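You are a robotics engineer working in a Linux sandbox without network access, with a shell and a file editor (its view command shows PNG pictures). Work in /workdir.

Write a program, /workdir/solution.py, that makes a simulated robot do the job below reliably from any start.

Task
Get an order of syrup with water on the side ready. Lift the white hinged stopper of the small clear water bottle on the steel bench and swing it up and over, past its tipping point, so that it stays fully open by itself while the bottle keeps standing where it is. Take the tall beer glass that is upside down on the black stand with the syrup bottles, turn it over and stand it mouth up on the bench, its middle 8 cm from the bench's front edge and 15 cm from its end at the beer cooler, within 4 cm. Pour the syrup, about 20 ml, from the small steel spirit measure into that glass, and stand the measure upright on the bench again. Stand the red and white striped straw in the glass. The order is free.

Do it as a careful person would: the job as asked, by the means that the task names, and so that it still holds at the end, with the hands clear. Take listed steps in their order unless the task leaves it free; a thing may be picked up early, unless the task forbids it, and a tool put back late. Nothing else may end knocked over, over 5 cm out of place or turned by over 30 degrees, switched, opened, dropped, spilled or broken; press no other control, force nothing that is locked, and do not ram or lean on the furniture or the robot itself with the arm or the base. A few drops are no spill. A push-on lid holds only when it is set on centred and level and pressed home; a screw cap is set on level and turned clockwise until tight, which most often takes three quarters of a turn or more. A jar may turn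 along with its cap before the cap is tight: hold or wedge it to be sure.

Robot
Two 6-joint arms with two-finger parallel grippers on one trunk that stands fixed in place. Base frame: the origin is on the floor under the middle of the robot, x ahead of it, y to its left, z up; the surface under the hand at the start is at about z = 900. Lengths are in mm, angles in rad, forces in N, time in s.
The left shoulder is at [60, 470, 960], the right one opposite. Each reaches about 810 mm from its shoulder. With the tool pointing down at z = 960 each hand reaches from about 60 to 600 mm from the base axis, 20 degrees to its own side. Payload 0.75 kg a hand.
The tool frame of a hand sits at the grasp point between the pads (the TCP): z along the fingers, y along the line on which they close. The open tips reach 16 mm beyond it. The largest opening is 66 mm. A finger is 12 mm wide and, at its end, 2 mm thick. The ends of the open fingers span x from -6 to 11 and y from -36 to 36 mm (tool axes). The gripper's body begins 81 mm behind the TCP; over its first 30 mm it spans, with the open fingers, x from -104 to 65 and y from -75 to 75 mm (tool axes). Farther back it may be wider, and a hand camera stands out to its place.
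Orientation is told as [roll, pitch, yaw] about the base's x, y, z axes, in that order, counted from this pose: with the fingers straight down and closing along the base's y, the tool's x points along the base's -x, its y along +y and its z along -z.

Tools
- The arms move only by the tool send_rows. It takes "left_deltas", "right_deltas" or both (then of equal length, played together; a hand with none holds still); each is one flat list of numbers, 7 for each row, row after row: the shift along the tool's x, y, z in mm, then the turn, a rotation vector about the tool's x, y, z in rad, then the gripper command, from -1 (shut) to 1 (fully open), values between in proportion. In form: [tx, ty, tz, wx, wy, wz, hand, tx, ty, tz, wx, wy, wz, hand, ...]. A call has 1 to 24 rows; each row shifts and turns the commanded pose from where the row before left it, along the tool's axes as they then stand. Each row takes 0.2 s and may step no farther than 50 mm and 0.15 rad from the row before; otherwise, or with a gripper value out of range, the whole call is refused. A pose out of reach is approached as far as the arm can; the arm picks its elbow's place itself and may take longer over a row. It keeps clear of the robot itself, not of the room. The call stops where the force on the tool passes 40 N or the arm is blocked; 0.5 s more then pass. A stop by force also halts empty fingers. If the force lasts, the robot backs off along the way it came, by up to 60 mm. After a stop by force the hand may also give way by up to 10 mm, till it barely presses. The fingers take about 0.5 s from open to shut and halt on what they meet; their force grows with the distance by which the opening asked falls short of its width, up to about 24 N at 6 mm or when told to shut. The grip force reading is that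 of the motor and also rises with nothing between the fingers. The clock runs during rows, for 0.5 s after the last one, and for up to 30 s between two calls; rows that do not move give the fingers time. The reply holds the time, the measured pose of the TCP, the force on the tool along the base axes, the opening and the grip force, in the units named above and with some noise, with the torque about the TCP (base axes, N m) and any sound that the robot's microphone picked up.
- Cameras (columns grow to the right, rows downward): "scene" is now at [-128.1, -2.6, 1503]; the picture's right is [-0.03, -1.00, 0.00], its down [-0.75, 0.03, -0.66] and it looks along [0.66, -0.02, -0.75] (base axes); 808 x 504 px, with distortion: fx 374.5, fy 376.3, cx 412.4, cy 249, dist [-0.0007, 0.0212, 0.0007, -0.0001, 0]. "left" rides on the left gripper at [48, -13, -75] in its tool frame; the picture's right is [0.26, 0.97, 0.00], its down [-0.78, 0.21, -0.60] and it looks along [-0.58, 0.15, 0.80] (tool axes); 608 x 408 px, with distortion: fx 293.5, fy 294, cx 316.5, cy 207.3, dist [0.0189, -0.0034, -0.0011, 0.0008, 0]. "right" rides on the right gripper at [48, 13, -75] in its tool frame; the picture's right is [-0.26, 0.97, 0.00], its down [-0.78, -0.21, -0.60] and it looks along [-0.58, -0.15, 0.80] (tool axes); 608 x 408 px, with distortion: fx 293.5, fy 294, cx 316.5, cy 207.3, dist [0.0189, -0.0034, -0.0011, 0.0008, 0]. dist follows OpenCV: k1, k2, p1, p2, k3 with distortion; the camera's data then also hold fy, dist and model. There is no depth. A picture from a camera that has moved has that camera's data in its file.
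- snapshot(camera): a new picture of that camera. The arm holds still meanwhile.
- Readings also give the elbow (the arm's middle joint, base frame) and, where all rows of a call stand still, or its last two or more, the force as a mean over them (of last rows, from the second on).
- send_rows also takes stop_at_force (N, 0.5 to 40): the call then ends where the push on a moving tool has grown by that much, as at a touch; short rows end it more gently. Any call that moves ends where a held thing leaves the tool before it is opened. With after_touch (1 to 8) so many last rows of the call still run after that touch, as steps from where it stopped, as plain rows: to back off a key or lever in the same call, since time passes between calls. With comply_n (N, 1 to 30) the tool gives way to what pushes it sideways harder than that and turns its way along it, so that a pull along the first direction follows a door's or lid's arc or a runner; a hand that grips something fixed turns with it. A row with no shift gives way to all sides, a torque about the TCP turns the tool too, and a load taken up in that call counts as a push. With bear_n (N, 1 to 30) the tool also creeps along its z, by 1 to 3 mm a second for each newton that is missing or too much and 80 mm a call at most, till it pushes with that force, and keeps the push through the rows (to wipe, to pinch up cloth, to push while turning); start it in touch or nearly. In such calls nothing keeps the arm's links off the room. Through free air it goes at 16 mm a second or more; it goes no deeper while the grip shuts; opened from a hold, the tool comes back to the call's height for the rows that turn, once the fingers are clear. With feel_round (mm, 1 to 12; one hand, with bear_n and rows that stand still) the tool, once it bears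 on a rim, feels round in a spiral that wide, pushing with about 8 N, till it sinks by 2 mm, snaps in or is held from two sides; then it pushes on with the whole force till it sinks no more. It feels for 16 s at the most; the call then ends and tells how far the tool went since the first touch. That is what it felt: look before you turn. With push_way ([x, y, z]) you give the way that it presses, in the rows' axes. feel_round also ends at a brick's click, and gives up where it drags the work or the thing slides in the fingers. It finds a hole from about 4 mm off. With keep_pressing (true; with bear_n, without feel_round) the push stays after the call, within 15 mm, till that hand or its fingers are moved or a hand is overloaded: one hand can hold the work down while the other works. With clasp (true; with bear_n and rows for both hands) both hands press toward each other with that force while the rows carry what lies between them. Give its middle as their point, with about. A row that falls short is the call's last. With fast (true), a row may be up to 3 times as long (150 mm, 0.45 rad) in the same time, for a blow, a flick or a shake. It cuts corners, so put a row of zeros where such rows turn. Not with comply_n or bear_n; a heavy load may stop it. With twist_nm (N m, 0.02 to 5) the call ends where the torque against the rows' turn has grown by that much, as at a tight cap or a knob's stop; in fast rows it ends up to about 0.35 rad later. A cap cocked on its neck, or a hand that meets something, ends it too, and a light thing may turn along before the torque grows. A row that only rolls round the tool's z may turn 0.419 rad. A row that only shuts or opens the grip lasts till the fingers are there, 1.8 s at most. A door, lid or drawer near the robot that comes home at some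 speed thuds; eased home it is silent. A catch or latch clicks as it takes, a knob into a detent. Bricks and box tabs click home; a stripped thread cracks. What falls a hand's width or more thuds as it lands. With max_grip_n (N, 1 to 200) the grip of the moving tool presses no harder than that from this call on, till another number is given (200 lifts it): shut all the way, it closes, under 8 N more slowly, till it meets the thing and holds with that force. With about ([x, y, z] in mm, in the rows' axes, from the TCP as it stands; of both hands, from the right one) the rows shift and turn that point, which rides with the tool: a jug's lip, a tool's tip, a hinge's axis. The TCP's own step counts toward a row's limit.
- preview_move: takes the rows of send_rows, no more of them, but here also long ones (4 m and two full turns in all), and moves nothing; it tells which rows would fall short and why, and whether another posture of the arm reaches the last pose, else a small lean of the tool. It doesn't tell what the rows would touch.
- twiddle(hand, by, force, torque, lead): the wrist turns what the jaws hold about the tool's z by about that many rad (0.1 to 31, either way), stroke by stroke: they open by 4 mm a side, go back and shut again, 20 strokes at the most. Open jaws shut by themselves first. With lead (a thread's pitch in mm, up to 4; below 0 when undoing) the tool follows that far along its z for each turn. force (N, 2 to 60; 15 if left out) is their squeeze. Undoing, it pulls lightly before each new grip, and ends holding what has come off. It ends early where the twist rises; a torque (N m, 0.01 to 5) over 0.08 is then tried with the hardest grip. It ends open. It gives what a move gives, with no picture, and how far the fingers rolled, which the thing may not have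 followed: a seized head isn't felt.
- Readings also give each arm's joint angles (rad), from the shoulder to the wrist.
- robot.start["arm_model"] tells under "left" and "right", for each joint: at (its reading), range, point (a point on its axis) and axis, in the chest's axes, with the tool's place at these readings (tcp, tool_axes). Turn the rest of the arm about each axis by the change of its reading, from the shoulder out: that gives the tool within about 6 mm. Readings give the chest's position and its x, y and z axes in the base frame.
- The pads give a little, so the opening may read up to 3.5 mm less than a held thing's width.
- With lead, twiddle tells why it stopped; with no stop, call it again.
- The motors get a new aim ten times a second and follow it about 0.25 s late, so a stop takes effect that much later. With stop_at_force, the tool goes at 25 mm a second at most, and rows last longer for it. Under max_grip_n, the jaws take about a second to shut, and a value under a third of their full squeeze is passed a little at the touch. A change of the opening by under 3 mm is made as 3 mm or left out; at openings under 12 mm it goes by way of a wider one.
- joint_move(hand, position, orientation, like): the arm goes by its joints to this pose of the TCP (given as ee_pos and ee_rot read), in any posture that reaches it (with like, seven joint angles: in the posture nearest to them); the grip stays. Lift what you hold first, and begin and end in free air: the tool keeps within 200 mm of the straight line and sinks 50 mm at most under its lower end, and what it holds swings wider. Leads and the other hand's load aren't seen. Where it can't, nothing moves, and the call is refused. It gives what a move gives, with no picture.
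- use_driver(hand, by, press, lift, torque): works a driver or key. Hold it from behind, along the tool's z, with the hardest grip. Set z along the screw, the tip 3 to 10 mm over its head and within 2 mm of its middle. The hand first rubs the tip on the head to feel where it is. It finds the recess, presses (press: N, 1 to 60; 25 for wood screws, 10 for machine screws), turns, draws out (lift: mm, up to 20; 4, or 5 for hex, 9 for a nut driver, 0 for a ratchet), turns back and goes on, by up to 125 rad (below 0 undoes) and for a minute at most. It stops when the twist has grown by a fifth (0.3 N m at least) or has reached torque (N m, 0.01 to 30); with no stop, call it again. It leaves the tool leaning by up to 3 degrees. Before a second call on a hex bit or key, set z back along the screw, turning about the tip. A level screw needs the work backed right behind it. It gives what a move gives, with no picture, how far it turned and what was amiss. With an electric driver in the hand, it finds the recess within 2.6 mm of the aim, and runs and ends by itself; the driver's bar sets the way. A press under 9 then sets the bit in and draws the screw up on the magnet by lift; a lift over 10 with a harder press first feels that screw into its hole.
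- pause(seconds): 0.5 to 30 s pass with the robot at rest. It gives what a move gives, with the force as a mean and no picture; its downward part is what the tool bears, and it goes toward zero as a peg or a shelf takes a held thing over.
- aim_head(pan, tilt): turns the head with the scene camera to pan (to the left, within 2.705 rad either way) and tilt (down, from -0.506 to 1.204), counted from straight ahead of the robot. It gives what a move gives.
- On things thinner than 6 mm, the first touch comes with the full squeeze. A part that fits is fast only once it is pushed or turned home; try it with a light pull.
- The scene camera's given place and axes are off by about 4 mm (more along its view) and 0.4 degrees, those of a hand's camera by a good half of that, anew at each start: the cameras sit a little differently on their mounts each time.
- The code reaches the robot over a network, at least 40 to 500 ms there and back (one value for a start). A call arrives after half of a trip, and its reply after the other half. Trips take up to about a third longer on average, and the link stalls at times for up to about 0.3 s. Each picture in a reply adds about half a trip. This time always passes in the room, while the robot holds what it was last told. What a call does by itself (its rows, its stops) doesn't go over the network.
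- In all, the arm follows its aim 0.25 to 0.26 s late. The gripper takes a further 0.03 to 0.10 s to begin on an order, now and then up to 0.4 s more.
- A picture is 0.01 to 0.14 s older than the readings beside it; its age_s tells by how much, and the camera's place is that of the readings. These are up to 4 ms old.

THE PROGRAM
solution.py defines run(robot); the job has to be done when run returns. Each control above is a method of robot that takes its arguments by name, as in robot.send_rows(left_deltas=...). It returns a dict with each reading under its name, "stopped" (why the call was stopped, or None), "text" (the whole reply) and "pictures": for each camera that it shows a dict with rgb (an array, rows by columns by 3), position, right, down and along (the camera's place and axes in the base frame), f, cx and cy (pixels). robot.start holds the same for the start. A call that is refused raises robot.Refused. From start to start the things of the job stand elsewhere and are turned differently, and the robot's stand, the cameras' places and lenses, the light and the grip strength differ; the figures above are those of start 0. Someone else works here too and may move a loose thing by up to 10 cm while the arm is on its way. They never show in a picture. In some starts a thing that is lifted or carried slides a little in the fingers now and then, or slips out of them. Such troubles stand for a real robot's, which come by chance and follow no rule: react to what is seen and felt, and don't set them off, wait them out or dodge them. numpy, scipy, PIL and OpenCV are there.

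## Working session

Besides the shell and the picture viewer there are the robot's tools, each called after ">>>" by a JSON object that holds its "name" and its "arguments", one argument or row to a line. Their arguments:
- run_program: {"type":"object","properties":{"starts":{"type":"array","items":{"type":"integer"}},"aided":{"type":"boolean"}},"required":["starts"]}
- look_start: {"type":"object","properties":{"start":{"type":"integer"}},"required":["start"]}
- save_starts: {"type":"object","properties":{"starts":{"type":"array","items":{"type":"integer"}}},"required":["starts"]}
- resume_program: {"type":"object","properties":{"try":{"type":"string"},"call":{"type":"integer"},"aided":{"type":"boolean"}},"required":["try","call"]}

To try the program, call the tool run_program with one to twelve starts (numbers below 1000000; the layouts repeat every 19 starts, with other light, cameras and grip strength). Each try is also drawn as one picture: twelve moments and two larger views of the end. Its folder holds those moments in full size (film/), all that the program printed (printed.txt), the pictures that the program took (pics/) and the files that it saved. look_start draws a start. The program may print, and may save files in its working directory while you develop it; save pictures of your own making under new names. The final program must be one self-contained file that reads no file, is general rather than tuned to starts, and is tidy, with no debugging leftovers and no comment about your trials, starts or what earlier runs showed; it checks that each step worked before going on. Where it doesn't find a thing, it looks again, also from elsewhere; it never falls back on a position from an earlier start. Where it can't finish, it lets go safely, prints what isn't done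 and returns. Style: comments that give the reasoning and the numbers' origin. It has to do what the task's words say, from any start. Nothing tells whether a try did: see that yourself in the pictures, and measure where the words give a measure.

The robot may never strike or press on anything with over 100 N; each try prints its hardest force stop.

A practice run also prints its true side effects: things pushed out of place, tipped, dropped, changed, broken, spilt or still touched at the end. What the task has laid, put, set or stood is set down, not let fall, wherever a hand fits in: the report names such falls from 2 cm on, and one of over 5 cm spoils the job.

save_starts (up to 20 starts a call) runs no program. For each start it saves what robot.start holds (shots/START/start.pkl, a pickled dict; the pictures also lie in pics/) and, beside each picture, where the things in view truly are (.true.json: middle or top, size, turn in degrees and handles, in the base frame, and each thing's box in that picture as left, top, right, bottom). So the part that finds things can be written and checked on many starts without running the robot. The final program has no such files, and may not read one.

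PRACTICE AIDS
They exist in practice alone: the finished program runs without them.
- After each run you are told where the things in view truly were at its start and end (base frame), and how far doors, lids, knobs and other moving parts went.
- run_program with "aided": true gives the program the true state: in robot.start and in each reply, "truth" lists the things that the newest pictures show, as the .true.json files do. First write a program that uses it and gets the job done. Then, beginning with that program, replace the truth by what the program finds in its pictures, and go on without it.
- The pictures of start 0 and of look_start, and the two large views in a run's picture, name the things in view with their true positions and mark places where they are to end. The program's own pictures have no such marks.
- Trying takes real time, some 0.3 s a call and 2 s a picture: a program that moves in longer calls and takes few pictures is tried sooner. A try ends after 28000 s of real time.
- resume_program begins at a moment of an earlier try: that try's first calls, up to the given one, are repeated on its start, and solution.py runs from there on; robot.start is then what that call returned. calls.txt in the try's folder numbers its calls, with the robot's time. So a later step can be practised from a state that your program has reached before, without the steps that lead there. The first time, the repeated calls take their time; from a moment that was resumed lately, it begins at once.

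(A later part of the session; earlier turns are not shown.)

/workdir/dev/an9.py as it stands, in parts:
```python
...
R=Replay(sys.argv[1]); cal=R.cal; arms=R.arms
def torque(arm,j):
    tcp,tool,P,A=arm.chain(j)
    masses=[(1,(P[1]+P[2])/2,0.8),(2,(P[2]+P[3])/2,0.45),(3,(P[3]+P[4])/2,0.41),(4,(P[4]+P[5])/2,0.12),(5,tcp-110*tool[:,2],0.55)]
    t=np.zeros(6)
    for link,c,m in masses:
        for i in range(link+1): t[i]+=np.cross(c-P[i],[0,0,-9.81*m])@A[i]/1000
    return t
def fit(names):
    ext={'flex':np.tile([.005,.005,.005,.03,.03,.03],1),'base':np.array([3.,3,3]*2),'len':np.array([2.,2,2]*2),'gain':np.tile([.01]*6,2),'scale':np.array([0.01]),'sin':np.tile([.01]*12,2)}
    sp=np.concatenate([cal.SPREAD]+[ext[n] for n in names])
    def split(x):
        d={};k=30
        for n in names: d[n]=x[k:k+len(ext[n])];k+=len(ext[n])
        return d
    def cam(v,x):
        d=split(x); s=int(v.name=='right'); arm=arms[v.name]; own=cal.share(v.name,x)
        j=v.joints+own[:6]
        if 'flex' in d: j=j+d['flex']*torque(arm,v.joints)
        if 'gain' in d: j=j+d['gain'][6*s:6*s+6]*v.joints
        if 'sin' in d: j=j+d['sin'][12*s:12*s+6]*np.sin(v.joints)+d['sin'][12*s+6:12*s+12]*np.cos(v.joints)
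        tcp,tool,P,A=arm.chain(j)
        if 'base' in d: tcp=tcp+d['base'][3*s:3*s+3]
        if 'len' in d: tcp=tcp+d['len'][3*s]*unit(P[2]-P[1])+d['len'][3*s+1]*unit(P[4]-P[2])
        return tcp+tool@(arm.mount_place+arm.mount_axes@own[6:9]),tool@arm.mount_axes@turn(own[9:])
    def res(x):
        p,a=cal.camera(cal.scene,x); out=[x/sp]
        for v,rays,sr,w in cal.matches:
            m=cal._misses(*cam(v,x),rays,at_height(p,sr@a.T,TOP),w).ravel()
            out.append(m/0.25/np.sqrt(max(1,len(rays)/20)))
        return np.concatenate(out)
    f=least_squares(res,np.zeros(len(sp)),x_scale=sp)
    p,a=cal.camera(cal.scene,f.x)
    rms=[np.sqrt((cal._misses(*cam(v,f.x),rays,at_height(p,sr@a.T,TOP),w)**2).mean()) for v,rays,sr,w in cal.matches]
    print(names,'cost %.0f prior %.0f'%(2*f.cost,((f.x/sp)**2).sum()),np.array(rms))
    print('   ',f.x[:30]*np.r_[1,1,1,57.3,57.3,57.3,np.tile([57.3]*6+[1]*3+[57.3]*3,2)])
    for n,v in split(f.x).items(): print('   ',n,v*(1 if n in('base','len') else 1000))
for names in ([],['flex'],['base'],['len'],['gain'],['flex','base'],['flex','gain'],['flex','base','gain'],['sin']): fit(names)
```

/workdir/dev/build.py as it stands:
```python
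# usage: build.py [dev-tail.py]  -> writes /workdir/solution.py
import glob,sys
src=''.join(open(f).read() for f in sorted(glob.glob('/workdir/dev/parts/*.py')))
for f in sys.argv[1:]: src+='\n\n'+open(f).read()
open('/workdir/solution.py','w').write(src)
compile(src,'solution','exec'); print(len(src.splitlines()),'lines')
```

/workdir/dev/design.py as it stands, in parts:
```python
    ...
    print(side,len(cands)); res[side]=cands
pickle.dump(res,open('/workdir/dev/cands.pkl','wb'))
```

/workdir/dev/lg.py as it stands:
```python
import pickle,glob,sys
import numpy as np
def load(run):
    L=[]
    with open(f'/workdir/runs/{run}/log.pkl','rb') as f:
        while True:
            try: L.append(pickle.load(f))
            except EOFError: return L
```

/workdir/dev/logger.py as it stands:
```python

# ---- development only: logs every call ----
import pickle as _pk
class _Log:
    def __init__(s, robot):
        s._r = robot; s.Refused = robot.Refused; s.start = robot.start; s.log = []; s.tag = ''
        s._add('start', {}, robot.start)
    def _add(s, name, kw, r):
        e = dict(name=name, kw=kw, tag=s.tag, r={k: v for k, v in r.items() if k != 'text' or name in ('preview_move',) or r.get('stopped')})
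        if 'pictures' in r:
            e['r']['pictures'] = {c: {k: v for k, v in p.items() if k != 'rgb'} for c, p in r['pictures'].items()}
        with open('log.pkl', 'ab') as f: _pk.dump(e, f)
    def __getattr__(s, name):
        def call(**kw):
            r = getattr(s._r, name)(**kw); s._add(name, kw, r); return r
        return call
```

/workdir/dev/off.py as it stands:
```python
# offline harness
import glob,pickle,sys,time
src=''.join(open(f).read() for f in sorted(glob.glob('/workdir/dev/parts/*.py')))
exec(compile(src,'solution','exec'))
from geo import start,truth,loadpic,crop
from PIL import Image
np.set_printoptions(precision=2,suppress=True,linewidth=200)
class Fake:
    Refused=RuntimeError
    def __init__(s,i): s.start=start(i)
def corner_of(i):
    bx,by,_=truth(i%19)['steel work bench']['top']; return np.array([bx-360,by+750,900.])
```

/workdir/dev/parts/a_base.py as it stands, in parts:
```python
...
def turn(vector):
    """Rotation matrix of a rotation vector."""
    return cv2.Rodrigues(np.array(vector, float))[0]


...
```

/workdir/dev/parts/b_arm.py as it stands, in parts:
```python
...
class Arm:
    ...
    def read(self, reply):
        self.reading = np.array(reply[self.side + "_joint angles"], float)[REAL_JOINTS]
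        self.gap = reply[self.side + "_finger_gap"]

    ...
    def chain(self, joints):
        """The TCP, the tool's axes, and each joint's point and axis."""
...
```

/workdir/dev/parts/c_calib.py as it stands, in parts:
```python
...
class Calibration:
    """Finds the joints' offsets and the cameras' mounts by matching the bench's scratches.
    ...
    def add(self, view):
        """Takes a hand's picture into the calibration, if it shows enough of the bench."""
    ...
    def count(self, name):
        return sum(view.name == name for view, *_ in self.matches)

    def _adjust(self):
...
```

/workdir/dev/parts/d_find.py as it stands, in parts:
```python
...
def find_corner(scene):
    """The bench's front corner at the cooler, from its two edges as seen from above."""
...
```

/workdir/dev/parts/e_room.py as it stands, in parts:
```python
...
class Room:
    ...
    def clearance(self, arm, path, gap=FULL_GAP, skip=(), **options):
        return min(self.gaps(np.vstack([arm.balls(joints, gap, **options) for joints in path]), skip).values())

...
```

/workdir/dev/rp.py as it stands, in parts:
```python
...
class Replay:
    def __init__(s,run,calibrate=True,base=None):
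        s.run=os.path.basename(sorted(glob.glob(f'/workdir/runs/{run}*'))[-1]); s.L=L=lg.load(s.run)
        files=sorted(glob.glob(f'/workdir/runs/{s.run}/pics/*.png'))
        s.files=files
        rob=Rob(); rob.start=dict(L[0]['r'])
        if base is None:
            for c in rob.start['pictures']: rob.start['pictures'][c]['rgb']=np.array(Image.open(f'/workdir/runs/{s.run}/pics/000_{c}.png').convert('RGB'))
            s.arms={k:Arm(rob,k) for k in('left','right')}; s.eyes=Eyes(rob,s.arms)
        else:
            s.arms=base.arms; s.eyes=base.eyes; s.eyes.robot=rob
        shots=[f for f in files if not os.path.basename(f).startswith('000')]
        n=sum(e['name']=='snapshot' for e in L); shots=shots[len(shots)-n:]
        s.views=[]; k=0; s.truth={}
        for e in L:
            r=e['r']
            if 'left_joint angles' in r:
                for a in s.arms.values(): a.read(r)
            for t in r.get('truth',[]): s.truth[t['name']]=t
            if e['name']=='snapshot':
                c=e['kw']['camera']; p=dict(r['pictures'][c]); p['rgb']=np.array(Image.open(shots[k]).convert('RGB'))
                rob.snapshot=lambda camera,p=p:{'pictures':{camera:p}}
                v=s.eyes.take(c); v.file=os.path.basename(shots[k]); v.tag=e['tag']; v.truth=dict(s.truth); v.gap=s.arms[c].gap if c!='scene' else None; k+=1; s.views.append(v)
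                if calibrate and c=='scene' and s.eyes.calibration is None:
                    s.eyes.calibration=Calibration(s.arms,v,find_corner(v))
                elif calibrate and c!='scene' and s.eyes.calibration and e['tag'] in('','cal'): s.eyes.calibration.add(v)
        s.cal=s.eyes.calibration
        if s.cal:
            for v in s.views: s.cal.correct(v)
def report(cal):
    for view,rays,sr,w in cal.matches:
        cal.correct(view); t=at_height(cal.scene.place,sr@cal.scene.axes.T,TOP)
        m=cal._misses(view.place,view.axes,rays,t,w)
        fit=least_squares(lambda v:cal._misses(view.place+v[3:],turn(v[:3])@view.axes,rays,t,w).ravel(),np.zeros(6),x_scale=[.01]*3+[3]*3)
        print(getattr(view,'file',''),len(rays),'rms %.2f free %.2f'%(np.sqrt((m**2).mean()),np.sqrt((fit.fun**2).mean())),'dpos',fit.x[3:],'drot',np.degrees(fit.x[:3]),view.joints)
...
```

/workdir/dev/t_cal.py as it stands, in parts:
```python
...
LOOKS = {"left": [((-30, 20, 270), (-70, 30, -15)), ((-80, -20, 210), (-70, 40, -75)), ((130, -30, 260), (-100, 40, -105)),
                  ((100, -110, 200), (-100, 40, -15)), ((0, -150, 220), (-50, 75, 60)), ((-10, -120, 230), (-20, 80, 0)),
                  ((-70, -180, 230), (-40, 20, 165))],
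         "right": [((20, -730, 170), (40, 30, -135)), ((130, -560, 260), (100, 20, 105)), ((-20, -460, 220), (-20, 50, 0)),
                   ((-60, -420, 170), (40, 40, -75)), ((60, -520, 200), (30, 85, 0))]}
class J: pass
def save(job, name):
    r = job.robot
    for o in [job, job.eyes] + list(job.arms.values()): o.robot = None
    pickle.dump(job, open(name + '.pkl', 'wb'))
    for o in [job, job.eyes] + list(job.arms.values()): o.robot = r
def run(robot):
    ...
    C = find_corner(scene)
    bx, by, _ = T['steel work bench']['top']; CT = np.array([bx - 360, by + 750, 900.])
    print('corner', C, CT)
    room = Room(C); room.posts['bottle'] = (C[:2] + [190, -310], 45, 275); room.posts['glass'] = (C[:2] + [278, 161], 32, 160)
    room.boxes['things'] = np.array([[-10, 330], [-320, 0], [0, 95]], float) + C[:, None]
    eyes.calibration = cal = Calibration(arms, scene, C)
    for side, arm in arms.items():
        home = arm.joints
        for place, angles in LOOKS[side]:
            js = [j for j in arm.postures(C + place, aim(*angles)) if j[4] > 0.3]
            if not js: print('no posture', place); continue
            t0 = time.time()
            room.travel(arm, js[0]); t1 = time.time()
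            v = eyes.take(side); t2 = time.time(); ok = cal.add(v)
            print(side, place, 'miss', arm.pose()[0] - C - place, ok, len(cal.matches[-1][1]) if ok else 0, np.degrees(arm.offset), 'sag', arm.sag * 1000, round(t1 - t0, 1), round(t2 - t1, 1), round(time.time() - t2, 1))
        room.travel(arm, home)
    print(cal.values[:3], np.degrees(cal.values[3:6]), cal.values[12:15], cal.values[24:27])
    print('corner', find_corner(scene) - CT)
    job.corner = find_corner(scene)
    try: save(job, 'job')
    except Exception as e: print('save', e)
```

```bash
cd /workdir/dev; python3 - <<'EOF'
import re
s=open('rp.py').read()
s=s.replace("""                for a in s.arms.values(): a.read(r)
""","""                for a in s.arms.values():
                    old=a.reading; a.read(r); a.wrench=np.r_[r[a.side+'_force'],r[a.side+'_torque']]
                    a.dirn=np.where(np.abs(a.reading-old)>0.005,np.sign(a.reading-old),getattr(a,'dirn',np.zeros(6)))
""")
s=s.replace("v.tag=e['tag'];","v.tag=e['tag']; v.wrench=getattr(s.arms.get(c),'wrench',None); v.dirn=getattr(s.arms.get(c),'dirn',None);")
open('rp.py','w').write(s)
s=open('an9.py').read()
s=s.replace("ext={","ext={'fric':np.array([.005,.005,.005,.03,.03,.03]),'dirn':np.array([.005]*6),'sgn':np.array([.005]*6),'tilt':np.array([.005]*4),")
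s=s.replace("        if 'gain' in d:","""        if 'fric' in d: j=j+d['fric']*v.fr
        if 'dirn' in d: j=j+d['dirn']*v.dirn
        if 'sgn' in d: j=j+d['sgn']*np.tanh(v.tq/0.05)
        if 'gain' in d:""")
s=s.replace("torque(arm,v.joints)","v.tq")
s=s.replace("        if 'base' in d:","""        if 'tilt' in d:
            Q=turn(np.r_[d['tilt'][2*s:2*s+2],0]); tcp=P[0]+Q@(tcp-P[0]); tool=Q@tool
        if 'base' in d:""")
s=s.replace("def fit(names):","""for v in R.views:
    if v.name!='scene':
        arm=arms[v.name]; v.tq=torque(arm,v.joints); tcp,tool,P,A=arm.chain(v.joints)
        v.fr=np.cross(A,tcp-P)@v.wrench[:3]/1000+A@v.wrench[3:]
        print(v.file,v.tq,v.fr,v.dirn)
def fit(names):""")
s=s[:s.index("for names in ([]")]+"for names in eval(sys.argv[2]): fit(names)\n"
open('an9.py','w').write(s)
EOF
python3 an9.py 009 "[['fric'],['dirn'],['flex','fric'],['flex','dirn'],['flex','sgn'],['flex','tilt'],['flex','fric','base'],['flex','sgn','base'],['flex','base','len']]"
```

```text
004_left.png [ 0.    0.27  3.69 -0.32  0.3  -0.  ] [-1.26 -0.46 -4.2   0.55 -2.06 -0.05] [ 1. -1.  1.  1. -1. -1.]
007_left.png [ 0.    0.62  3.82 -0.08  0.4  -0.  ] [-0.48 -1.55 -2.28 -0.08 -0.71  0.  ] [ 1.  1.  1. -1. -1.  1.]
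010_left.png [ 0.    4.8   3.45 -0.43  0.06 -0.  ] [ 2.9   0.55  4.65 -1.35  3.14  0.05] [-1.  1. -1.  1.  1. -1.]
013_left.png [ 0.    4.95  3.54 -0.41  0.05 -0.  ] [-0.68 -1.75 -1.85  0.62 -0.1   0.02] [ 1.  1.  1.  1. -1. -1.]
015_left.png [ 0.    5.05  3.48  0.01  0.12 -0.  ] [-0.72  2.31  6.36 -0.25  3.61 -0.02] [ 1.  1. -1. -1.  1.  1.]
019_left.png [ 0.    4.92  3.38  0.04  0.05 -0.  ] [-0.28  2.67  1.83  0.01 -0.31 -0.04] [ 1.  1. -1. -1.  1.  1.]
023_left.png [ 0.    3.54  3.61  0.4  -0.    0.  ] [ 1.73  0.6  -3.7  -0.95 -2.06  0.13] [ 1. -1.  1. -1. -1. -1.]
032_right.png [ 0.    0.69  3.27 -0.46 -0.12  0.  ] [-1.59  0.58 -2.61  0.89 -1.88 -0.04] [-1. -1.  1.  1. -1.  1.]
036_right.png [ 0.    4.39  3.28 -0.5  -0.09 -0.  ] [ 2.38 -1.25  2.46 -1.34  2.27  0.06] [ 1.  1. -1.  1.  1. -1.]
040_right.png [ 0.    3.26  3.36  0.32 -0.05 -0.  ] [ 0.49  0.99 -1.15 -0.02 -1.55 -0.01] [ 1. -1.  1. -1. -1.  1.]
044_right.png [0.   1.61 3.68 0.27 0.2  0.  ] [ 1.2  -0.05 -4.01 -0.67 -2.07 -0.02] [ 1. -1.  1. -1. -1. -1.]
047_right.png [ 0.    3.32  3.47 -0.03  0.07 -0.  ] [ 0.63  1.03  4.46  0.08  2.1  -0.01] [-1.  1. -1.  1.  1.  1.]
['fric'] cost 2664 prior 29 [0.51 0.8  0.7  0.44 0.38 0.61 0.52 0.64 0.59 0.58 0.67 0.44]
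    [-1.31 -6.35 -7.76  0.26  0.27 -0.08  1.45  0.91 -1.33 -3.34 -0.9  -1.38  3.31 -3.31  3.17 -0.28 -0.23 -0.21  0.31  0.23 -0.15 -3.66  1.28 -2.09 -0.57 -0.89  6.41  0.09 -0.05 -0.04]
    fric [ 0.12 -0.15 -0.5   0.78  0.82 -4.25]
['dirn'] cost 2162 prior 31 [0.38 0.63 0.53 0.39 0.52 0.46 0.5  0.67 0.6  0.61 0.5  0.44]
    [-2.08 -6.11 -9.79  0.16  0.19 -0.17  1.53  0.65 -1.08 -3.32 -0.82 -1.25  3.71 -3.43  1.97 -0.39 -0.27 -0.25  0.56  0.41 -0.41 -3.61  1.52 -2.    0.05 -1.56  6.05 -0.08 -0.05 -0.05]
    dirn [-0.04  0.2   1.12 -2.09  1.83  0.23]
['flex', 'fric'] cost 1841 prior 41 [0.37 0.6  0.59 0.4  0.41 0.47 0.38 0.46 0.62 0.59 0.4  0.41]
    [-0.92 -5.51 -8.37  0.16  0.14 -0.07  1.64  0.38 -2.15 -3.24 -0.9  -1.23  3.29 -2.94  2.75 -0.24 -0.19 -0.18  0.67  0.12 -1.48 -3.58  1.48 -1.93 -0.89 -1.8   6.19 -0.04  0.05  0.04]
    flex [ 0.    0.51  6.12 10.07 -2.45 -4.49]
    fric [  0.3   -0.04   0.26  -0.11  -0.37 -40.22]
['flex', 'dirn'] cost 1614 prior 70 [0.34 0.54 0.42 0.26 0.41 0.48 0.5  0.52 0.48 0.55 0.37 0.42]
    [-3.19 -5.14 -9.42  0.27  0.21 -0.18  1.36 -0.24 -3.29 -3.22 -0.89 -1.32  2.52 -3.25  2.58 -0.22 -0.01 -0.03  0.64  0.04 -3.06 -3.6   1.63 -1.87 -0.66 -1.71  7.02 -0.12 -0.01 -0.01]
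    flex [ 0.    2.71 12.16  3.61  7.22 -5.24]
    dirn [ 1.37 -2.35  0.82 -0.42  0.95 -0.52]
['flex', 'sgn'] cost 1912 prior 30 [0.3  0.42 0.53 0.41 0.49 0.48 0.52 0.45 0.64 0.67 0.45 0.48]
    [-0.96 -5.99 -8.11  0.14  0.14 -0.09  1.58  0.38 -1.34 -3.23 -0.91 -1.31  2.99 -3.29  2.54 -0.28 -0.16 -0.15  0.65  0.05 -0.63 -3.56  1.42 -1.95 -0.95 -1.51  6.49  0.02  0.03  0.02]
    flex [ 0.    0.38  3.8  12.41 -4.79 -7.17]
    sgn [-0.    1.31 -5.97 -1.92  0.38 -3.98]
['flex', 'tilt'] cost 1028 prior 49 [0.32 0.56 0.45 0.31 0.31 0.36 0.5  0.24 0.29 0.3  0.23 0.23]
    [-1.86 -2.46 -6.93  0.44  0.3  -0.11  1.58  0.55 -2.38 -3.25 -0.82 -1.14  3.57 -2.59  0.68 -0.32 -0.2  -0.19  0.5  -0.07 -1.42 -3.63  1.43 -1.8  -0.76 -0.47  4.82  0.1  -0.03 -0.02]
    flex [ -0.    -0.29   5.5   -7.18 -16.39  -4.76]
    tilt [11.06 -0.57 -9.44  5.89]
['flex', 'fric', 'base'] cost 835 prior 36 [0.37 0.39 0.27 0.33 0.31 0.34 0.31 0.31 0.33 0.33 0.26 0.3 ]
    [ 1.05 -2.77 -2.37  0.23  0.01 -0.1   1.42 -0.3  -1.57 -3.21 -1.11 -1.28  3.01 -3.18  4.13 -0.12 -0.16 -0.15  0.63 -0.32 -1.28 -3.57  1.38 -1.93 -0.86 -2.07  7.39  0.03  0.02  0.02]
    flex [-0.    1.5   7.18 16.39  0.64  0.1 ]
    fric [  0.02  -0.03   0.09   0.79   0.03 -22.19]
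    base [-1.3  -4.12  2.82  0.28  4.62  0.5 ]
['flex', 'sgn', 'base'] cost 894 prior 29 [0.35 0.3  0.3  0.31 0.36 0.33 0.38 0.32 0.38 0.38 0.27 0.31]
    [ 1.78 -2.67 -2.03  0.25 -0.01 -0.02  1.42  0.08 -1.06 -3.23 -1.02 -1.35  2.43 -3.23  3.47 -0.22 -0.1  -0.1   0.62 -0.32 -0.46 -3.56  1.35 -1.89 -1.17 -1.55  7.    0.06 -0.01 -0.01]
    flex [-0.    1.27  4.77 18.81 -2.59 -2.52]
    sgn [-0.   -0.72 -4.62 -2.16  0.85 -1.4 ]
    base [-1.44 -4.06  2.79  0.39  4.96 -0.57]
['flex', 'base', 'len'] cost 908 prior 40 [0.32 0.46 0.33 0.33 0.33 0.27 0.44 0.3  0.35 0.31 0.25 0.27]
    [-1.9  -1.82  0.36  0.23  0.21 -0.17  1.32 -0.35 -1.04 -3.25 -1.1  -1.36  2.91 -2.17  2.68 -0.2  -0.14 -0.14  0.73 -0.73 -0.21 -3.58  1.39 -1.83 -1.45 -1.76  7.09 -0.04 -0.07 -0.04]
    flex [-0.    1.6   4.21 12.05  7.79 -4.62]
    base [-1.21 -7.41  2.71  0.56  6.28  1.01]
    len [-3.74 -1.84 -0.   -1.72  2.4   0.  ]
```

```bash
cd /workdir/dev; python3 - <<'EOF'
import pickle,numpy as np
res=pickle.load(open('cands.pkl','rb'))
L={s:[(tuple(map(int,c[:3])),tuple(map(int,c[3:]))) for c,js,p in res[s][:(36 if s=='left' else 24)]] for s in res}
s=open('t_cal.py').read()
s=s.replace('class J: pass',f'MORE={L}\nclass J: pass')
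s=s.replace("for place, angles in LOOKS[side]:","for n, (place, angles) in enumerate(LOOKS[side] + MORE[side]):")
s=s.replace("if j[4] > 0.3]","if j[4] * (-1 if n > 27 else 1) > 0.3 and room.clearance(arm, [j]) > 35]")
s=s.replace("ok = cal.add(v)","ok = cal.add(v) if n < 6 else False")
s=s.replace("    try: save(job, 'job')\n    except Exception as e: print('save', e)\n","")
s=s.replace("            print(side, place,","            if n < 6 or n > 27: print(side, place,")
open('t_cal2.py','w').write(s)
EOF
python3 build.py logger.py t_cal2.py
```

```text
678 lines
```

>>> {"name": "run_program", "arguments": {
  "starts": [5],
  "aided": true
}}

```text
start 5: the program ran to its end; ended at 453 s after 185 calls; force stops 0; side effects: none; picture: runs/010_start5/film.png
truly, at the start (base frame, mm): swing stopper middle [448.0, -20.0, 1143.0], turned to 0.0 degrees (shut 0.0, open 125.0); tall beer glass middle [538.0, 451.0, 979.0], turned 75.0 degrees; steel work bench top [620.0, -460.0, 900.0], turned -90.0 degrees; spirit measure middle [338.0, 64.0, 944.0], turned 94.0 degrees; paper straw middle [322.0, -163.0, 903.0], turned -11.0 degrees; black steel stand middle [733.0, 620.0, 450.0], turned -90.0 degrees; water flow lever middle [435.0, 563.0, 1274.0], turned to 80.0 degrees (shut 0.0, open 90.0); faceted tumbler middle [396.0, 601.0, 1021.0], turned -80.0 degrees; chilled water tap handle middle [403.0, 598.0, 1339.0], turned to 0.0 degrees (shut 0.0, open 48.0); paper towel middle [419.0, 638.0, 971.0], its own corners [[346.0, 775.0, 973.0], [346.0, 519.0, 947.0], [492.0, 512.0, 950.0], [492.0, 775.0, 974.0]], 96% lying open; drip tray grid middle [419.0, 651.0, 970.0], turned -90.0 degrees; syrup bottle cap middle [616.0, 431.0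, 1206.0], turned -48.0 degrees; peach syrup bottle middle [616.0, 431.0, 1058.0], turned -48.0 degrees; bar spoon middle [535.0, -360.0, 904.0], turned -90.0 degrees; syrup bottle cap middle [701.0, 432.0, 1206.0], turned -28.0 degrees; braided beer hose middle [402.0, 512.0, 768.0]
truly, at the end (base frame, mm): swing stopper middle [448.0, -20.0, 1143.0], turned to 0.0 degrees (shut 0.0, open 125.0); tall beer glass middle [538.0, 451.0, 979.0], turned 75.0 degrees; steel work bench top [620.0, -460.0, 900.0], turned -90.0 degrees; spirit measure middle [338.0, 64.0, 944.0], turned 94.0 degrees; paper straw middle [322.0, -163.0, 903.0], turned -11.0 degrees; black steel stand middle [733.0, 620.0, 450.0], turned -90.0 degrees; water flow lever middle [435.0, 563.0, 1274.0], turned to 80.0 degrees (shut 0.0, open 90.0); faceted tumbler middle [396.0, 601.0, 1021.0], turned -80.0 degrees; paper towel middle [419.0, 638.0, 971.0], its own corners [[346.0, 775.0, 973.0], [346.0, 519.0, 947.0], [492.0, 512.0, 950.0], [492.0, 775.0, 974.0]], 96% lying open; drip tray grid middle [419.0, 651.0, 970.0], turned -90.0 degrees; syrup bottle cap middle [616.0, 431.0, 1206.0], turned -48.0 degrees; peach syrup bottle middle [616.0, 431.0, 1058.0], turned -48.0 degrees; bar spoon middle [535.0, -360.0, 904.0], turned -90.0 degrees; braided beer hose middle [402.0, 512.0, 768.0]; syrup bottle cap middle [701.0, 432.0, 1206.0], turned -28.0 degrees; tongs middle [625.0, -436.0, 915.0], turned -90.0 degrees
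truly, parts that move: swing stopper turns from 0 (shut) to 125 (open) degrees: 0 at the start, 0 to 0 on the way, 0 at the end; water flow lever turns from 0 (shut) to 90 (open) degrees: 80 at the start, 80 to 80 on the way, 80 at the end; chilled water tap handle turns from 0 (shut) to 48 (open) degrees: 0 at the start, 0 to 0 on the way, 0 at the end; card reader cancel key slides from 0 (shut) to 2 (open) mm: -0 at the start, -0 to -0 on the way, -0 at the end; card reader zero key slides from 0 (shut) to 2 (open) mm: -0 at the start, -0 to -0 on the way, -0 at the end; card reader seven key slides from 0 (shut) to 2 (open) mm: -0 at the start, -0 to -0 on the way, -0 at the end; card reader enter key slides from 0 (shut) to 2 (open) mm: -0 at the start, -0 to -0 on the way, -0 at the end; top drawer slides from 0 (shut) to 475 (open) mm: 0 at the start, 0 to 0 on the way, 0 at the end
1.4 0.0
no posture (90, -110, 200)
left (40, -70, 210) miss [ 0.81  1.22 -5.24] False 0 [-0.05 -0.13 -0.32  0.73 -0.18  1.4 ] sag [-2.65 12.39 11.83 -1.49  0.74  4.68] 31.9 2.0 0.0
left (20, -170, 270) miss [-2.58 -3.03  2.76] False 0 [-0.05 -0.13 -0.32  0.73 -0.18  1.4 ] sag [ 0.74 15.41  1.    4.16 -1.99 -6.12] 28.4 1.4 0.0
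no posture (0, -100, 190)
left (-40, -200, 210) miss [0.68 1.49 0.33] False 0 [-0.05 -0.13 -0.32  0.73 -0.18  1.4 ] sag [-0.84 14.11  1.02  1.08 -3.93  2.82] 19.4 1.4 0.0
no posture (-60, -70, 290)
no posture (10, -190, 240)
left (-50, -110, 150) miss [-1.78  1.04 -1.4 ] False 0 [-0.05 -0.13 -0.32  0.73 -0.18  1.4 ] sag [-1.47 12.77  4.89  8.87 -3.31 -2.32] 5.0 1.4 0.0
left (-70, -20, 210) miss [-0.93  3.87  1.52] False 0 [-0.05 -0.13 -0.32  0.73 -0.18  1.4 ] sag [ -3.42   2.89   2.96   7.97 -10.49 -10.17] 5.1 2.2 0.0
left (100, -60, 290) miss [ 3.44 -0.02 -5.77] False 0 [-0.05 -0.13 -0.32  0.73 -0.18  1.4 ] sag [ 1.38 16.11 -1.46 -9.04 -5.79  5.85] 29.1 1.4 0.0
no posture (0, -50, 220)
left (30, -50, 190) miss [-0.74  0.53 -0.32] False 0 [-0.05 -0.13 -0.32  0.73 -0.18  1.4 ] sag [ 0.5  10.7   4.91 -2.15  0.64 -0.94] 8.2 1.5 0.0
no posture (20, -170, 250)
left (-50, -220, 150) miss [-1.03 -1.   -0.09] False 0 [-0.05 -0.13 -0.32  0.73 -0.18  1.4 ] sag [ 1.96 14.42 -0.54 -5.29  1.64  2.7 ] 25.6 1.2 0.0
right (20, -730, 170) miss [ 6.21 -2.86  9.11] True 115 [-0.54  0.58  0.07  2.5  -1.29  2.58] sag [-8.09 -6.64  3.57  4.01  4.83 -6.42] 14.7 1.7 0.9
right (130, -560, 260) miss [ 1.11 -0.65 -5.04] True 60 [-1.13  0.26  0.21  2.42 -0.86  2.58] sag [ 0.11  6.13  2.42 -7.39 -1.82  5.71] 15.2 1.6 0.9
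right (-20, -460, 220) miss [-2.02  0.34 -1.38] True 214 [-1.09 -0.27  0.27  2.34 -0.87  3.03] sag [ 5.78 18.87  4.88 -5.01  0.96  3.64] 14.2 1.4 1.0
right (-60, -420, 170) miss [ 1.1  -0.5   1.58] True 68 [-0.98 -0.33  0.45  2.43 -1.    3.13] sag [  4.96  17.95   0.34 -10.74  11.39   7.91] 15.1 2.0 0.4
right (60, -520, 200) miss [0.89 1.54 2.81] True 126 [-0.97 -0.18  0.31  2.41 -0.95  3.11] sag [  6.41  10.29   0.41 -10.95   2.17   5.03] 10.3 1.5 0.5
right (30, -470, 250) miss [ 0.37  1.17 -0.09] True 134 [-0.97 -0.22  0.35  2.42 -0.97  3.14] sag [  6.54  12.61   0.03 -11.08  -2.15  -0.49] 14.7 1.4 0.4
right (40, -580, 290) miss [-1.51  0.93 -2.32] False 0 [-0.97 -0.22  0.35  2.42 -0.97  3.14] sag [ 6.49  3.76  0.94 -8.72  2.64 12.42] 15.2 1.6 0.0
[1.51 1.22 1.94] [ 0.19  0.33 -0.29] [-1.01 -0.91 -1.26] [ 0.81  0.24 -2.92]
corner [ 5. -3.  0.]
```

```bash
cd /workdir/dev; head -12 ../runs/010_start5/printed.txt | cut -c1-200; cat > an10.py <<'EOF'
from rp import *
R=Replay(sys.argv[1],calibrate=False)
scene=R.views[0]; cal=R.eyes.calibration=R.cal=Calibration(R.arms,scene,find_corner(scene))
adj=cal._adjust
for v in R.views[1:]:
    cal._adjust=adj if cal.count(v.name)<6 else (lambda:None)
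    ok=cal.add(v)
    if not ok: print(v.file,'failed')
del cal._adjust
cal._adjust()
report(cal)
R.eyes.robot=None
for a in R.arms.values(): a.robot=None
pickle.dump(cal,open('cal_%s.pkl'%sys.argv[1],'wb'))
EOF
time python3 an10.py 010
```

```text
corner [262. 294. 900.] [260. 290. 900.]
left (-30, 20, 270) miss [-2.05  1.55  3.74] True 70 [-0.07 -0.05 -0.02  0.61 -0.33  1.16] sag [-3.53 -9.44  3.27 -9.19  0.56  4.1 ] 7.8 1.9 0.7
left (-80, -20, 210) miss [-3.05  0.2  -2.24] True 158 [-0.02 -0.46  0.07  0.65 -0.12  1.53] sag [ 15.5   -8.33   6.98 -21.01  -8.38  12.87] 11.9 2.3 0.9
left (130, -30, 260) miss [ 6.48  2.53 -1.53] True 131 [ 0.17  0.   -0.43  0.64 -0.15  1.56] sag [ 2.18  5.94 -3.93 -8.21  1.61  3.09] 11.9 2.4 0.9
left (100, -110, 200) miss [ 2.41  2.45 -6.59] True 59 [-0.03 -0.02 -0.34  0.74 -0.2   1.36] sag [  0.2   14.44   2.69 -11.92   1.13  -2.41] 10.4 2.2 0.4
left (0, -150, 220) miss [-2.01 -1.29  0.43] True 154 [-0.05 -0.13 -0.32  0.72 -0.17  1.4 ] sag [ 4.76 13.27  5.88 -7.45 -2.52  7.68] 8.5 1.7 0.4
left (-10, -120, 230) miss [-0.64  0.22  2.49] True 104 [-0.05 -0.13 -0.32  0.73 -0.18  1.4 ] sag [  9.45  11.94  -0.11 -14.61   1.23   5.83] 8.9 2.2 0.4
left (50, -20, 280) miss [ 1.33 -3.79 -4.98] False 0 [-0.05 -0.13 -0.32  0.73 -0.18  1.4 ] sag [ 1.8   6.69  1.79 -8.36  0.94  0.04] 15.1 1.4 0.0
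no posture (90, -110, 200)
left (40, -70, 210) miss [ 0.81  1.22 -5.24] False 0 [-0.05 -0.13 -0.32  0.73 -0.18  1.4 ] sag [-2.65 12.39 11.83 -1.49  0.74  4.68] 31.9 2.0 0.0
left (20, -170, 270) miss [-2.58 -3.03  2.76] False 0 [-0.05 -0.13 -0.32  0.73 -0.18  1.4 ] sag [ 0.74 15.41  1.    4.16 -1.99 -6.12] 28.4 1.4 0.0
no posture (0, -100, 190)
004_left.png 70 rms 0.63 free 0.25 dpos [0.99 0.04 0.83] drot [ 0.08  0.13 -0.  ] [-0.07 -0.85  2.19  0.99  1.43 -0.98]
007_left.png 159 rms 0.40 free 0.25 dpos [1.45 1.04 0.62] drot [-0.09  0.18 -0.1 ] [ 0.66 -0.95  2.34  0.49  1.03  0.61]
010_left.png 132 rms 0.45 free 0.26 dpos [ 1.11  0.89 -1.13] drot [-0.1   0.04 -0.1 ] [0.14 0.04 1.45 0.88 1.66 0.28]
013_left.png 60 rms 0.40 free 0.23 dpos [1.76 1.05 0.32] drot [-0.03  0.2  -0.13] [ 0.38  0.    1.7   0.86  1.34 -1.29]
015_left.png 153 rms 0.56 free 0.25 dpos [2.11 1.52 0.39] drot [-0.1   0.25 -0.12] [ 1.05 -0.08  1.49 -0.05  1.48 -0.9 ]
018_left.png 104 rms 0.38 free 0.22 dpos [ 1.32  0.4  -0.4 ] drot [-0.02  0.11 -0.09] [ 1.07 -0.09  1.45 -0.13  1.66  0.67]
022_left.png 269 rms 0.52 free 0.26 dpos [1.33 1.25 0.77] drot [-0.07  0.25 -0.06] [ 1.63 -0.38  2.18 -1.3   0.92 -1.34]
026_left.png 116 rms 0.48 free 0.25 dpos [ 1.68  0.74 -0.28] drot [-0.03  0.14 -0.16] [ 0.71 -0.55  2.05  0.1   1.3  -0.63]
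028_left.png 178 rms 0.52 free 0.28 dpos [0.68 1.44 0.74] drot [-0.07  0.1  -0.09] [ 0.8  -0.36  1.67  0.53  1.42 -0.41]
032_left.png 37 rms 0.39 free 0.20 dpos [ 1.83  0.46 -0.41] drot [-0.02  0.3  -0.11] [0.53 0.05 1.46 0.78 1.21 2.23]
037_left.png 68 rms 1.24 free 0.28 dpos [-3.78  5.83  6.26] drot [0.28 0.17 0.28] [ 0.57 -0.26  1.92  0.65  1.27 -2.12]
039_left.png 149 rms 0.48 free 0.27 dpos [2.69 1.46 0.62] drot [-0.07  0.28 -0.18] [ 0.5  -0.62  1.87  0.26  1.43 -1.07]
042_left.png 91 rms 0.47 free 0.27 dpos [1.37 1.34 0.36] drot [-0.2   0.2  -0.09] [ 1.05  0.16  1.37 -0.02  1.46  1.02]
044_left.png 199 rms 0.39 free 0.27 dpos [1.34 0.94 0.15] drot [-0.08  0.13 -0.1 ] [ 0.8  -0.58  1.85  0.34  1.48 -0.24]
047_left.png 121 rms 0.44 free 0.28 dpos [0.48 1.53 1.43] drot [ 0.05  0.12 -0.09] [ 0.29 -0.55  2.09  1.03  1.5  -0.72]
051_left.png 142 rms 0.54 free 0.20 dpos [1.61 1.17 0.02] drot [-0.16  0.19 -0.11] [ 1.44 -0.27  1.76 -0.47  1.42  1.34]
054_left.png 245 rms 0.54 free 0.27 dpos [ 1.53  0.71 -0.18] drot [-0.13  0.19 -0.09] [ 1.22 -0.28  1.74 -0.34  1.56 -0.13]
056_left.png 100 rms 0.40 free 0.25 dpos [ 1.68  1.56 -0.52] drot [-0.18  0.16 -0.18] [ 0.93 -0.2   1.79 -0.05  1.05  0.83]
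060_left.png 191 rms 0.64 free 0.26 dpos [1.89 1.24 0.44] drot [-0.08  0.29 -0.11] [ 1.76 -0.81  2.15 -1.07  1.7  -0.49]
064_left.png 207 rms 0.48 free 0.24 dpos [ 0.77  1.01 -0.43] drot [-0.09  0.07 -0.17] [ 0.76 -0.57  2.1   0.67  1.01  1.1 ]
067_left.png 133 rms 0.46 free 0.22 dpos [1.72 0.63 0.86] drot [-0.06  0.26 -0.09] [ 1.44 -0.44  1.73 -0.46  1.61  0.99]
069_left.png 97 rms 0.30 free 0.21 dpos [0.98 0.61 0.54] drot [-0.11  0.15 -0.04] [ 1.21 -0.29  1.86 -0.34  1.46  0.42]
073_left.png 125 rms 0.35 free 0.19 dpos [-0.03  0.41 -1.01] drot [-0.03 -0.1  -0.08] [ 1.3  -0.14  1.45 -0.64  1.5  -2.38]
077_left.png 148 rms 0.32 free 0.25 dpos [0.96 0.67 0.48] drot [-0.1   0.17 -0.  ] [ 1.12 -0.09  1.52 -0.01  1.72  0.32]
079_left.png 102 rms 0.49 free 0.23 dpos [1.33 1.03 0.15] drot [-0.1   0.18 -0.08] [ 1.41 -0.1   1.49 -0.53  1.67  0.78]
082_left.png 99 rms 0.42 free 0.22 dpos [ 0.15  0.23 -0.85] drot [ 0.03 -0.08 -0.07] [ 0.34 -0.28  1.59  0.58  1.46  1.06]
084_left.png 129 rms 0.60 free 0.23 dpos [ 1.6   2.32 -0.1 ] drot [-0.24  0.12 -0.18] [1.23 0.01 1.45 0.1  1.37 1.45]
088_left.png 200 rms 0.59 free 0.22 dpos [ 0.83  1.01 -1.23] drot [-0.08 -0.01 -0.09] [ 0.14 -0.2   1.7   0.87  1.79  0.68]
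093_left.png 102 rms 0.36 free 0.19 dpos [ 0.85 -0.08  0.08] drot [0.02 0.05 0.01] [ 1.01 -0.38  1.72  2.55 -1.41  1.48]
099_left.png 89 rms 0.31 free 0.23 dpos [ 1.43  0.39 -0.26] drot [-0.08  0.17 -0.13] [ 0.57 -0.29  1.82 -2.76 -1.27  2.78]
104_left.png 211 rms 0.46 free 0.25 dpos [1.74 2.   0.39] drot [-0.08  0.19 -0.07] [ 1.26 -0.24  1.7   2.5  -1.05  2.14]
108_left.png 110 rms 0.41 free 0.23 dpos [ 0.97  1.54 -0.49] drot [-0.17  0.07 -0.09] [ 1.22 -0.04  1.5   3.01 -1.36 -2.02]
110_left.png 114 rms 0.47 free 0.18 dpos [1.27 0.78 0.76] drot [-0.13  0.2  -0.1 ] [ 1.3  -0.37  2.08  2.73 -1.08 -1.48]
113_left.png 104 rms 0.34 free 0.22 dpos [ 0.79 -0.41  0.91] drot [ 0.05  0.16 -0.02] [ 1.1  -0.86  2.22  2.97 -1.09 -1.61]
118_left.png 90 rms 0.40 free 0.25 dpos [3.23 4.37 3.57] drot [ 0.12  0.23 -0.18] [ 0.24 -0.25  1.75 -2.19 -1.25  0.54]
120_left.png 75 rms 0.36 free 0.23 dpos [ 2.08  0.73 -0.05] drot [-0.1   0.18 -0.17] [ 0.51 -0.48  2.1  -2.64 -1.02  2.25]
125_left.png 121 rms 0.48 free 0.21 dpos [ 1.09  1.18 -0.06] drot [-0.17  0.07 -0.07] [ 1.28 -0.18  1.97  2.9  -0.68 -0.71]
132_right.png 115 rms 0.39 free 0.24 dpos [-0.5  -0.95  1.13] drot [-0.11 -0.1   0.03] [-0.71 -0.84  2.52  1.06  1.36  2.33]
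136_right.png 60 rms 0.40 free 0.26 dpos [-0.14 -1.    1.44] drot [-0.06 -0.    0.09] [0.07 0.03 1.65 1.15 1.66 0.09]
139_right.png 223 rms 0.45 free 0.22 dpos [-1.08 -1.25 -1.14] drot [ 0.09 -0.26  0.1 ] [ 1.42 -0.01  1.55 -0.73  1.73  1.63]
143_right.png 69 rms 0.44 free 0.21 dpos [-0.9  -0.78 -0.87] drot [ 0.13 -0.14  0.02] [ 1.49 -0.34  2.12 -0.85  0.86 -0.19]
145_right.png 128 rms 0.30 free 0.20 dpos [-1.05 -0.38 -1.17] drot [ 0.04 -0.25 -0.  ] [ 0.78 -0.05  1.49 -0.06  1.62  0.18]
148_right.png 147 rms 0.48 free 0.22 dpos [-2.17 -1.4  -0.7 ] drot [ 0.14 -0.35  0.03] [ 0.97 -0.14  1.46 -0.13  1.49  2.54]
152_right.png 108 rms 0.30 free 0.20 dpos [ 0.38 -0.66 -0.4 ] drot [0.1  0.04 0.1 ] [-0.44  0.19  1.77  1.03  1.84  0.45]
156_right.png 64 rms 0.28 free 0.19 dpos [-0.75 -0.48  0.97] drot [-0.06 -0.14  0.04] [ 0.23 -0.21  1.72  0.39  1.37 -2.67]
159_right.png 52 rms 0.39 free 0.24 dpos [-2.11 -0.56  0.98] drot [-0.1  -0.24 -0.01] [ 0.58  0.05  1.47  0.61  1.39 -0.77]
161_right.png 164 rms 0.40 free 0.24 dpos [-0.95 -0.77 -1.02] drot [ 0.06 -0.17  0.02] [ 1.32  0.02  1.54 -0.39  1.58  0.11]
163_right.png 128 rms 0.30 free 0.20 dpos [-0.39  0.18  0.22] drot [-0.09 -0.11  0.  ] [ 0.82 -0.23  1.84 -0.38  1.45 -0.79]
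166_right.png 129 rms 0.46 free 0.23 dpos [ 0.17 -1.2   0.14] drot [ 0.09 -0.05  0.06] [-0.33 -0.24  1.94  0.66  1.47 -1.2 ]
170_right.png 183 rms 0.29 free 0.24 dpos [-0.87 -0.98 -0.95] drot [ 0.13 -0.19  0.04] [ 0.79 -0.44  1.89  0.27  1.09  1.52]
172_right.png 220 rms 0.46 free 0.25 dpos [-1.52 -1.15 -1.25] drot [ 0.13 -0.21  0.04] [ 1.28 -0.02  1.3  -0.37  1.76  1.39]
175_right.png 116 rms 0.34 free 0.20 dpos [-0.   -0.53 -0.49] drot [ 0.09 -0.1   0.03] [-0.01 -0.52  2.12  0.31  1.56 -1.14]
179_right.png 143 rms 0.38 free 0.26 dpos [-0.65 -1.74 -0.23] drot [ 0.25 -0.13  0.06] [ 0.94  0.04  1.46 -0.05  1.67  1.13]
181_right.png 79 rms 0.32 free 0.18 dpos [-0.79 -1.11 -0.59] drot [ 0.18 -0.19  0.05] [ 0.39 -0.03  1.6   0.42  1.33  1.74]
183_right.png 119 rms 0.44 free 0.16 dpos [-2.46 -1.24 -0.91] drot [ 0.18 -0.47  0.09] [ 0.18 -0.32  1.68  0.22  1.33  2.02]
186_right.png 220 rms 0.39 free 0.25 dpos [ 0.01  0.14 -0.81] drot [-0.02 -0.12 -0.01] [ 1.4  -0.67  1.96 -0.58  1.91  0.47]
188_right.png 48 rms 0.79 free 0.23 dpos [-1.2  -0.5   0.59] drot [-0.14  0.02 -0.02] [ 0.7  -0.31  2.01  0.12  0.77 -1.37]
192_right.png 111 rms 0.70 free 0.18 dpos [-2.35 -1.03 -0.29] drot [ 0.18 -0.39  0.15] [ 0.74 -0.1   1.49 -0.22  1.46  2.57]
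194_right.png 190 rms 0.46 free 0.25 dpos [-0.37 -0.98 -0.82] drot [ 0.09 -0.15  0.04] [ 1.06 -0.07  1.68 -0.4   1.16  2.03]
197_right.png 126 rms 0.35 free 0.23 dpos [-1.54 -0.28 -0.68] drot [-0.   -0.18 -0.  ] [ 0.9  -0.33  1.63 -0.14  1.35 -0.13]
201_right.png 62 rms 0.64 free 0.27 dpos [4.59 1.   1.46] drot [-0.29  0.44  0.57] [-0.17  0.18  1.7   1.14  1.64  1.93]
204_right.png 184 rms 0.33 free 0.25 dpos [-0.74 -0.62 -0.56] drot [ 0.08 -0.13 -0.  ] [ 0.37 -0.54  1.92  0.6   1.51  0.59]
206_right.png 72 rms 0.32 free 0.23 dpos [-0.65 -0.81 -0.63] drot [ 0.08 -0.13  0.05] [ 0.94 -0.1   1.65 -0.18  1.12  0.46]
209_right.png 152 rms 0.35 free 0.21 dpos [-0.88 -0.85 -1.37] drot [ 0.09 -0.23  0.03] [ 0.19 -0.57  1.92  0.71  1.35  1.51]
213_right.png 153 rms 0.25 free 0.20 dpos [ 0.15 -0.07 -0.45] drot [ 0.04 -0.04  0.02] [ 0.67 -0.66  2.18 -0.12  1.48 -0.36]
218_right.png 82 rms 0.51 free 0.24 dpos [-0.58 -0.53  2.53] drot [-0.13 -0.01  0.1 ] [ 0.38 -0.33  1.57 -2.73 -1.6   1.87]
real	0m34.062s
user	0m37.902s
sys	0m0.860s
```

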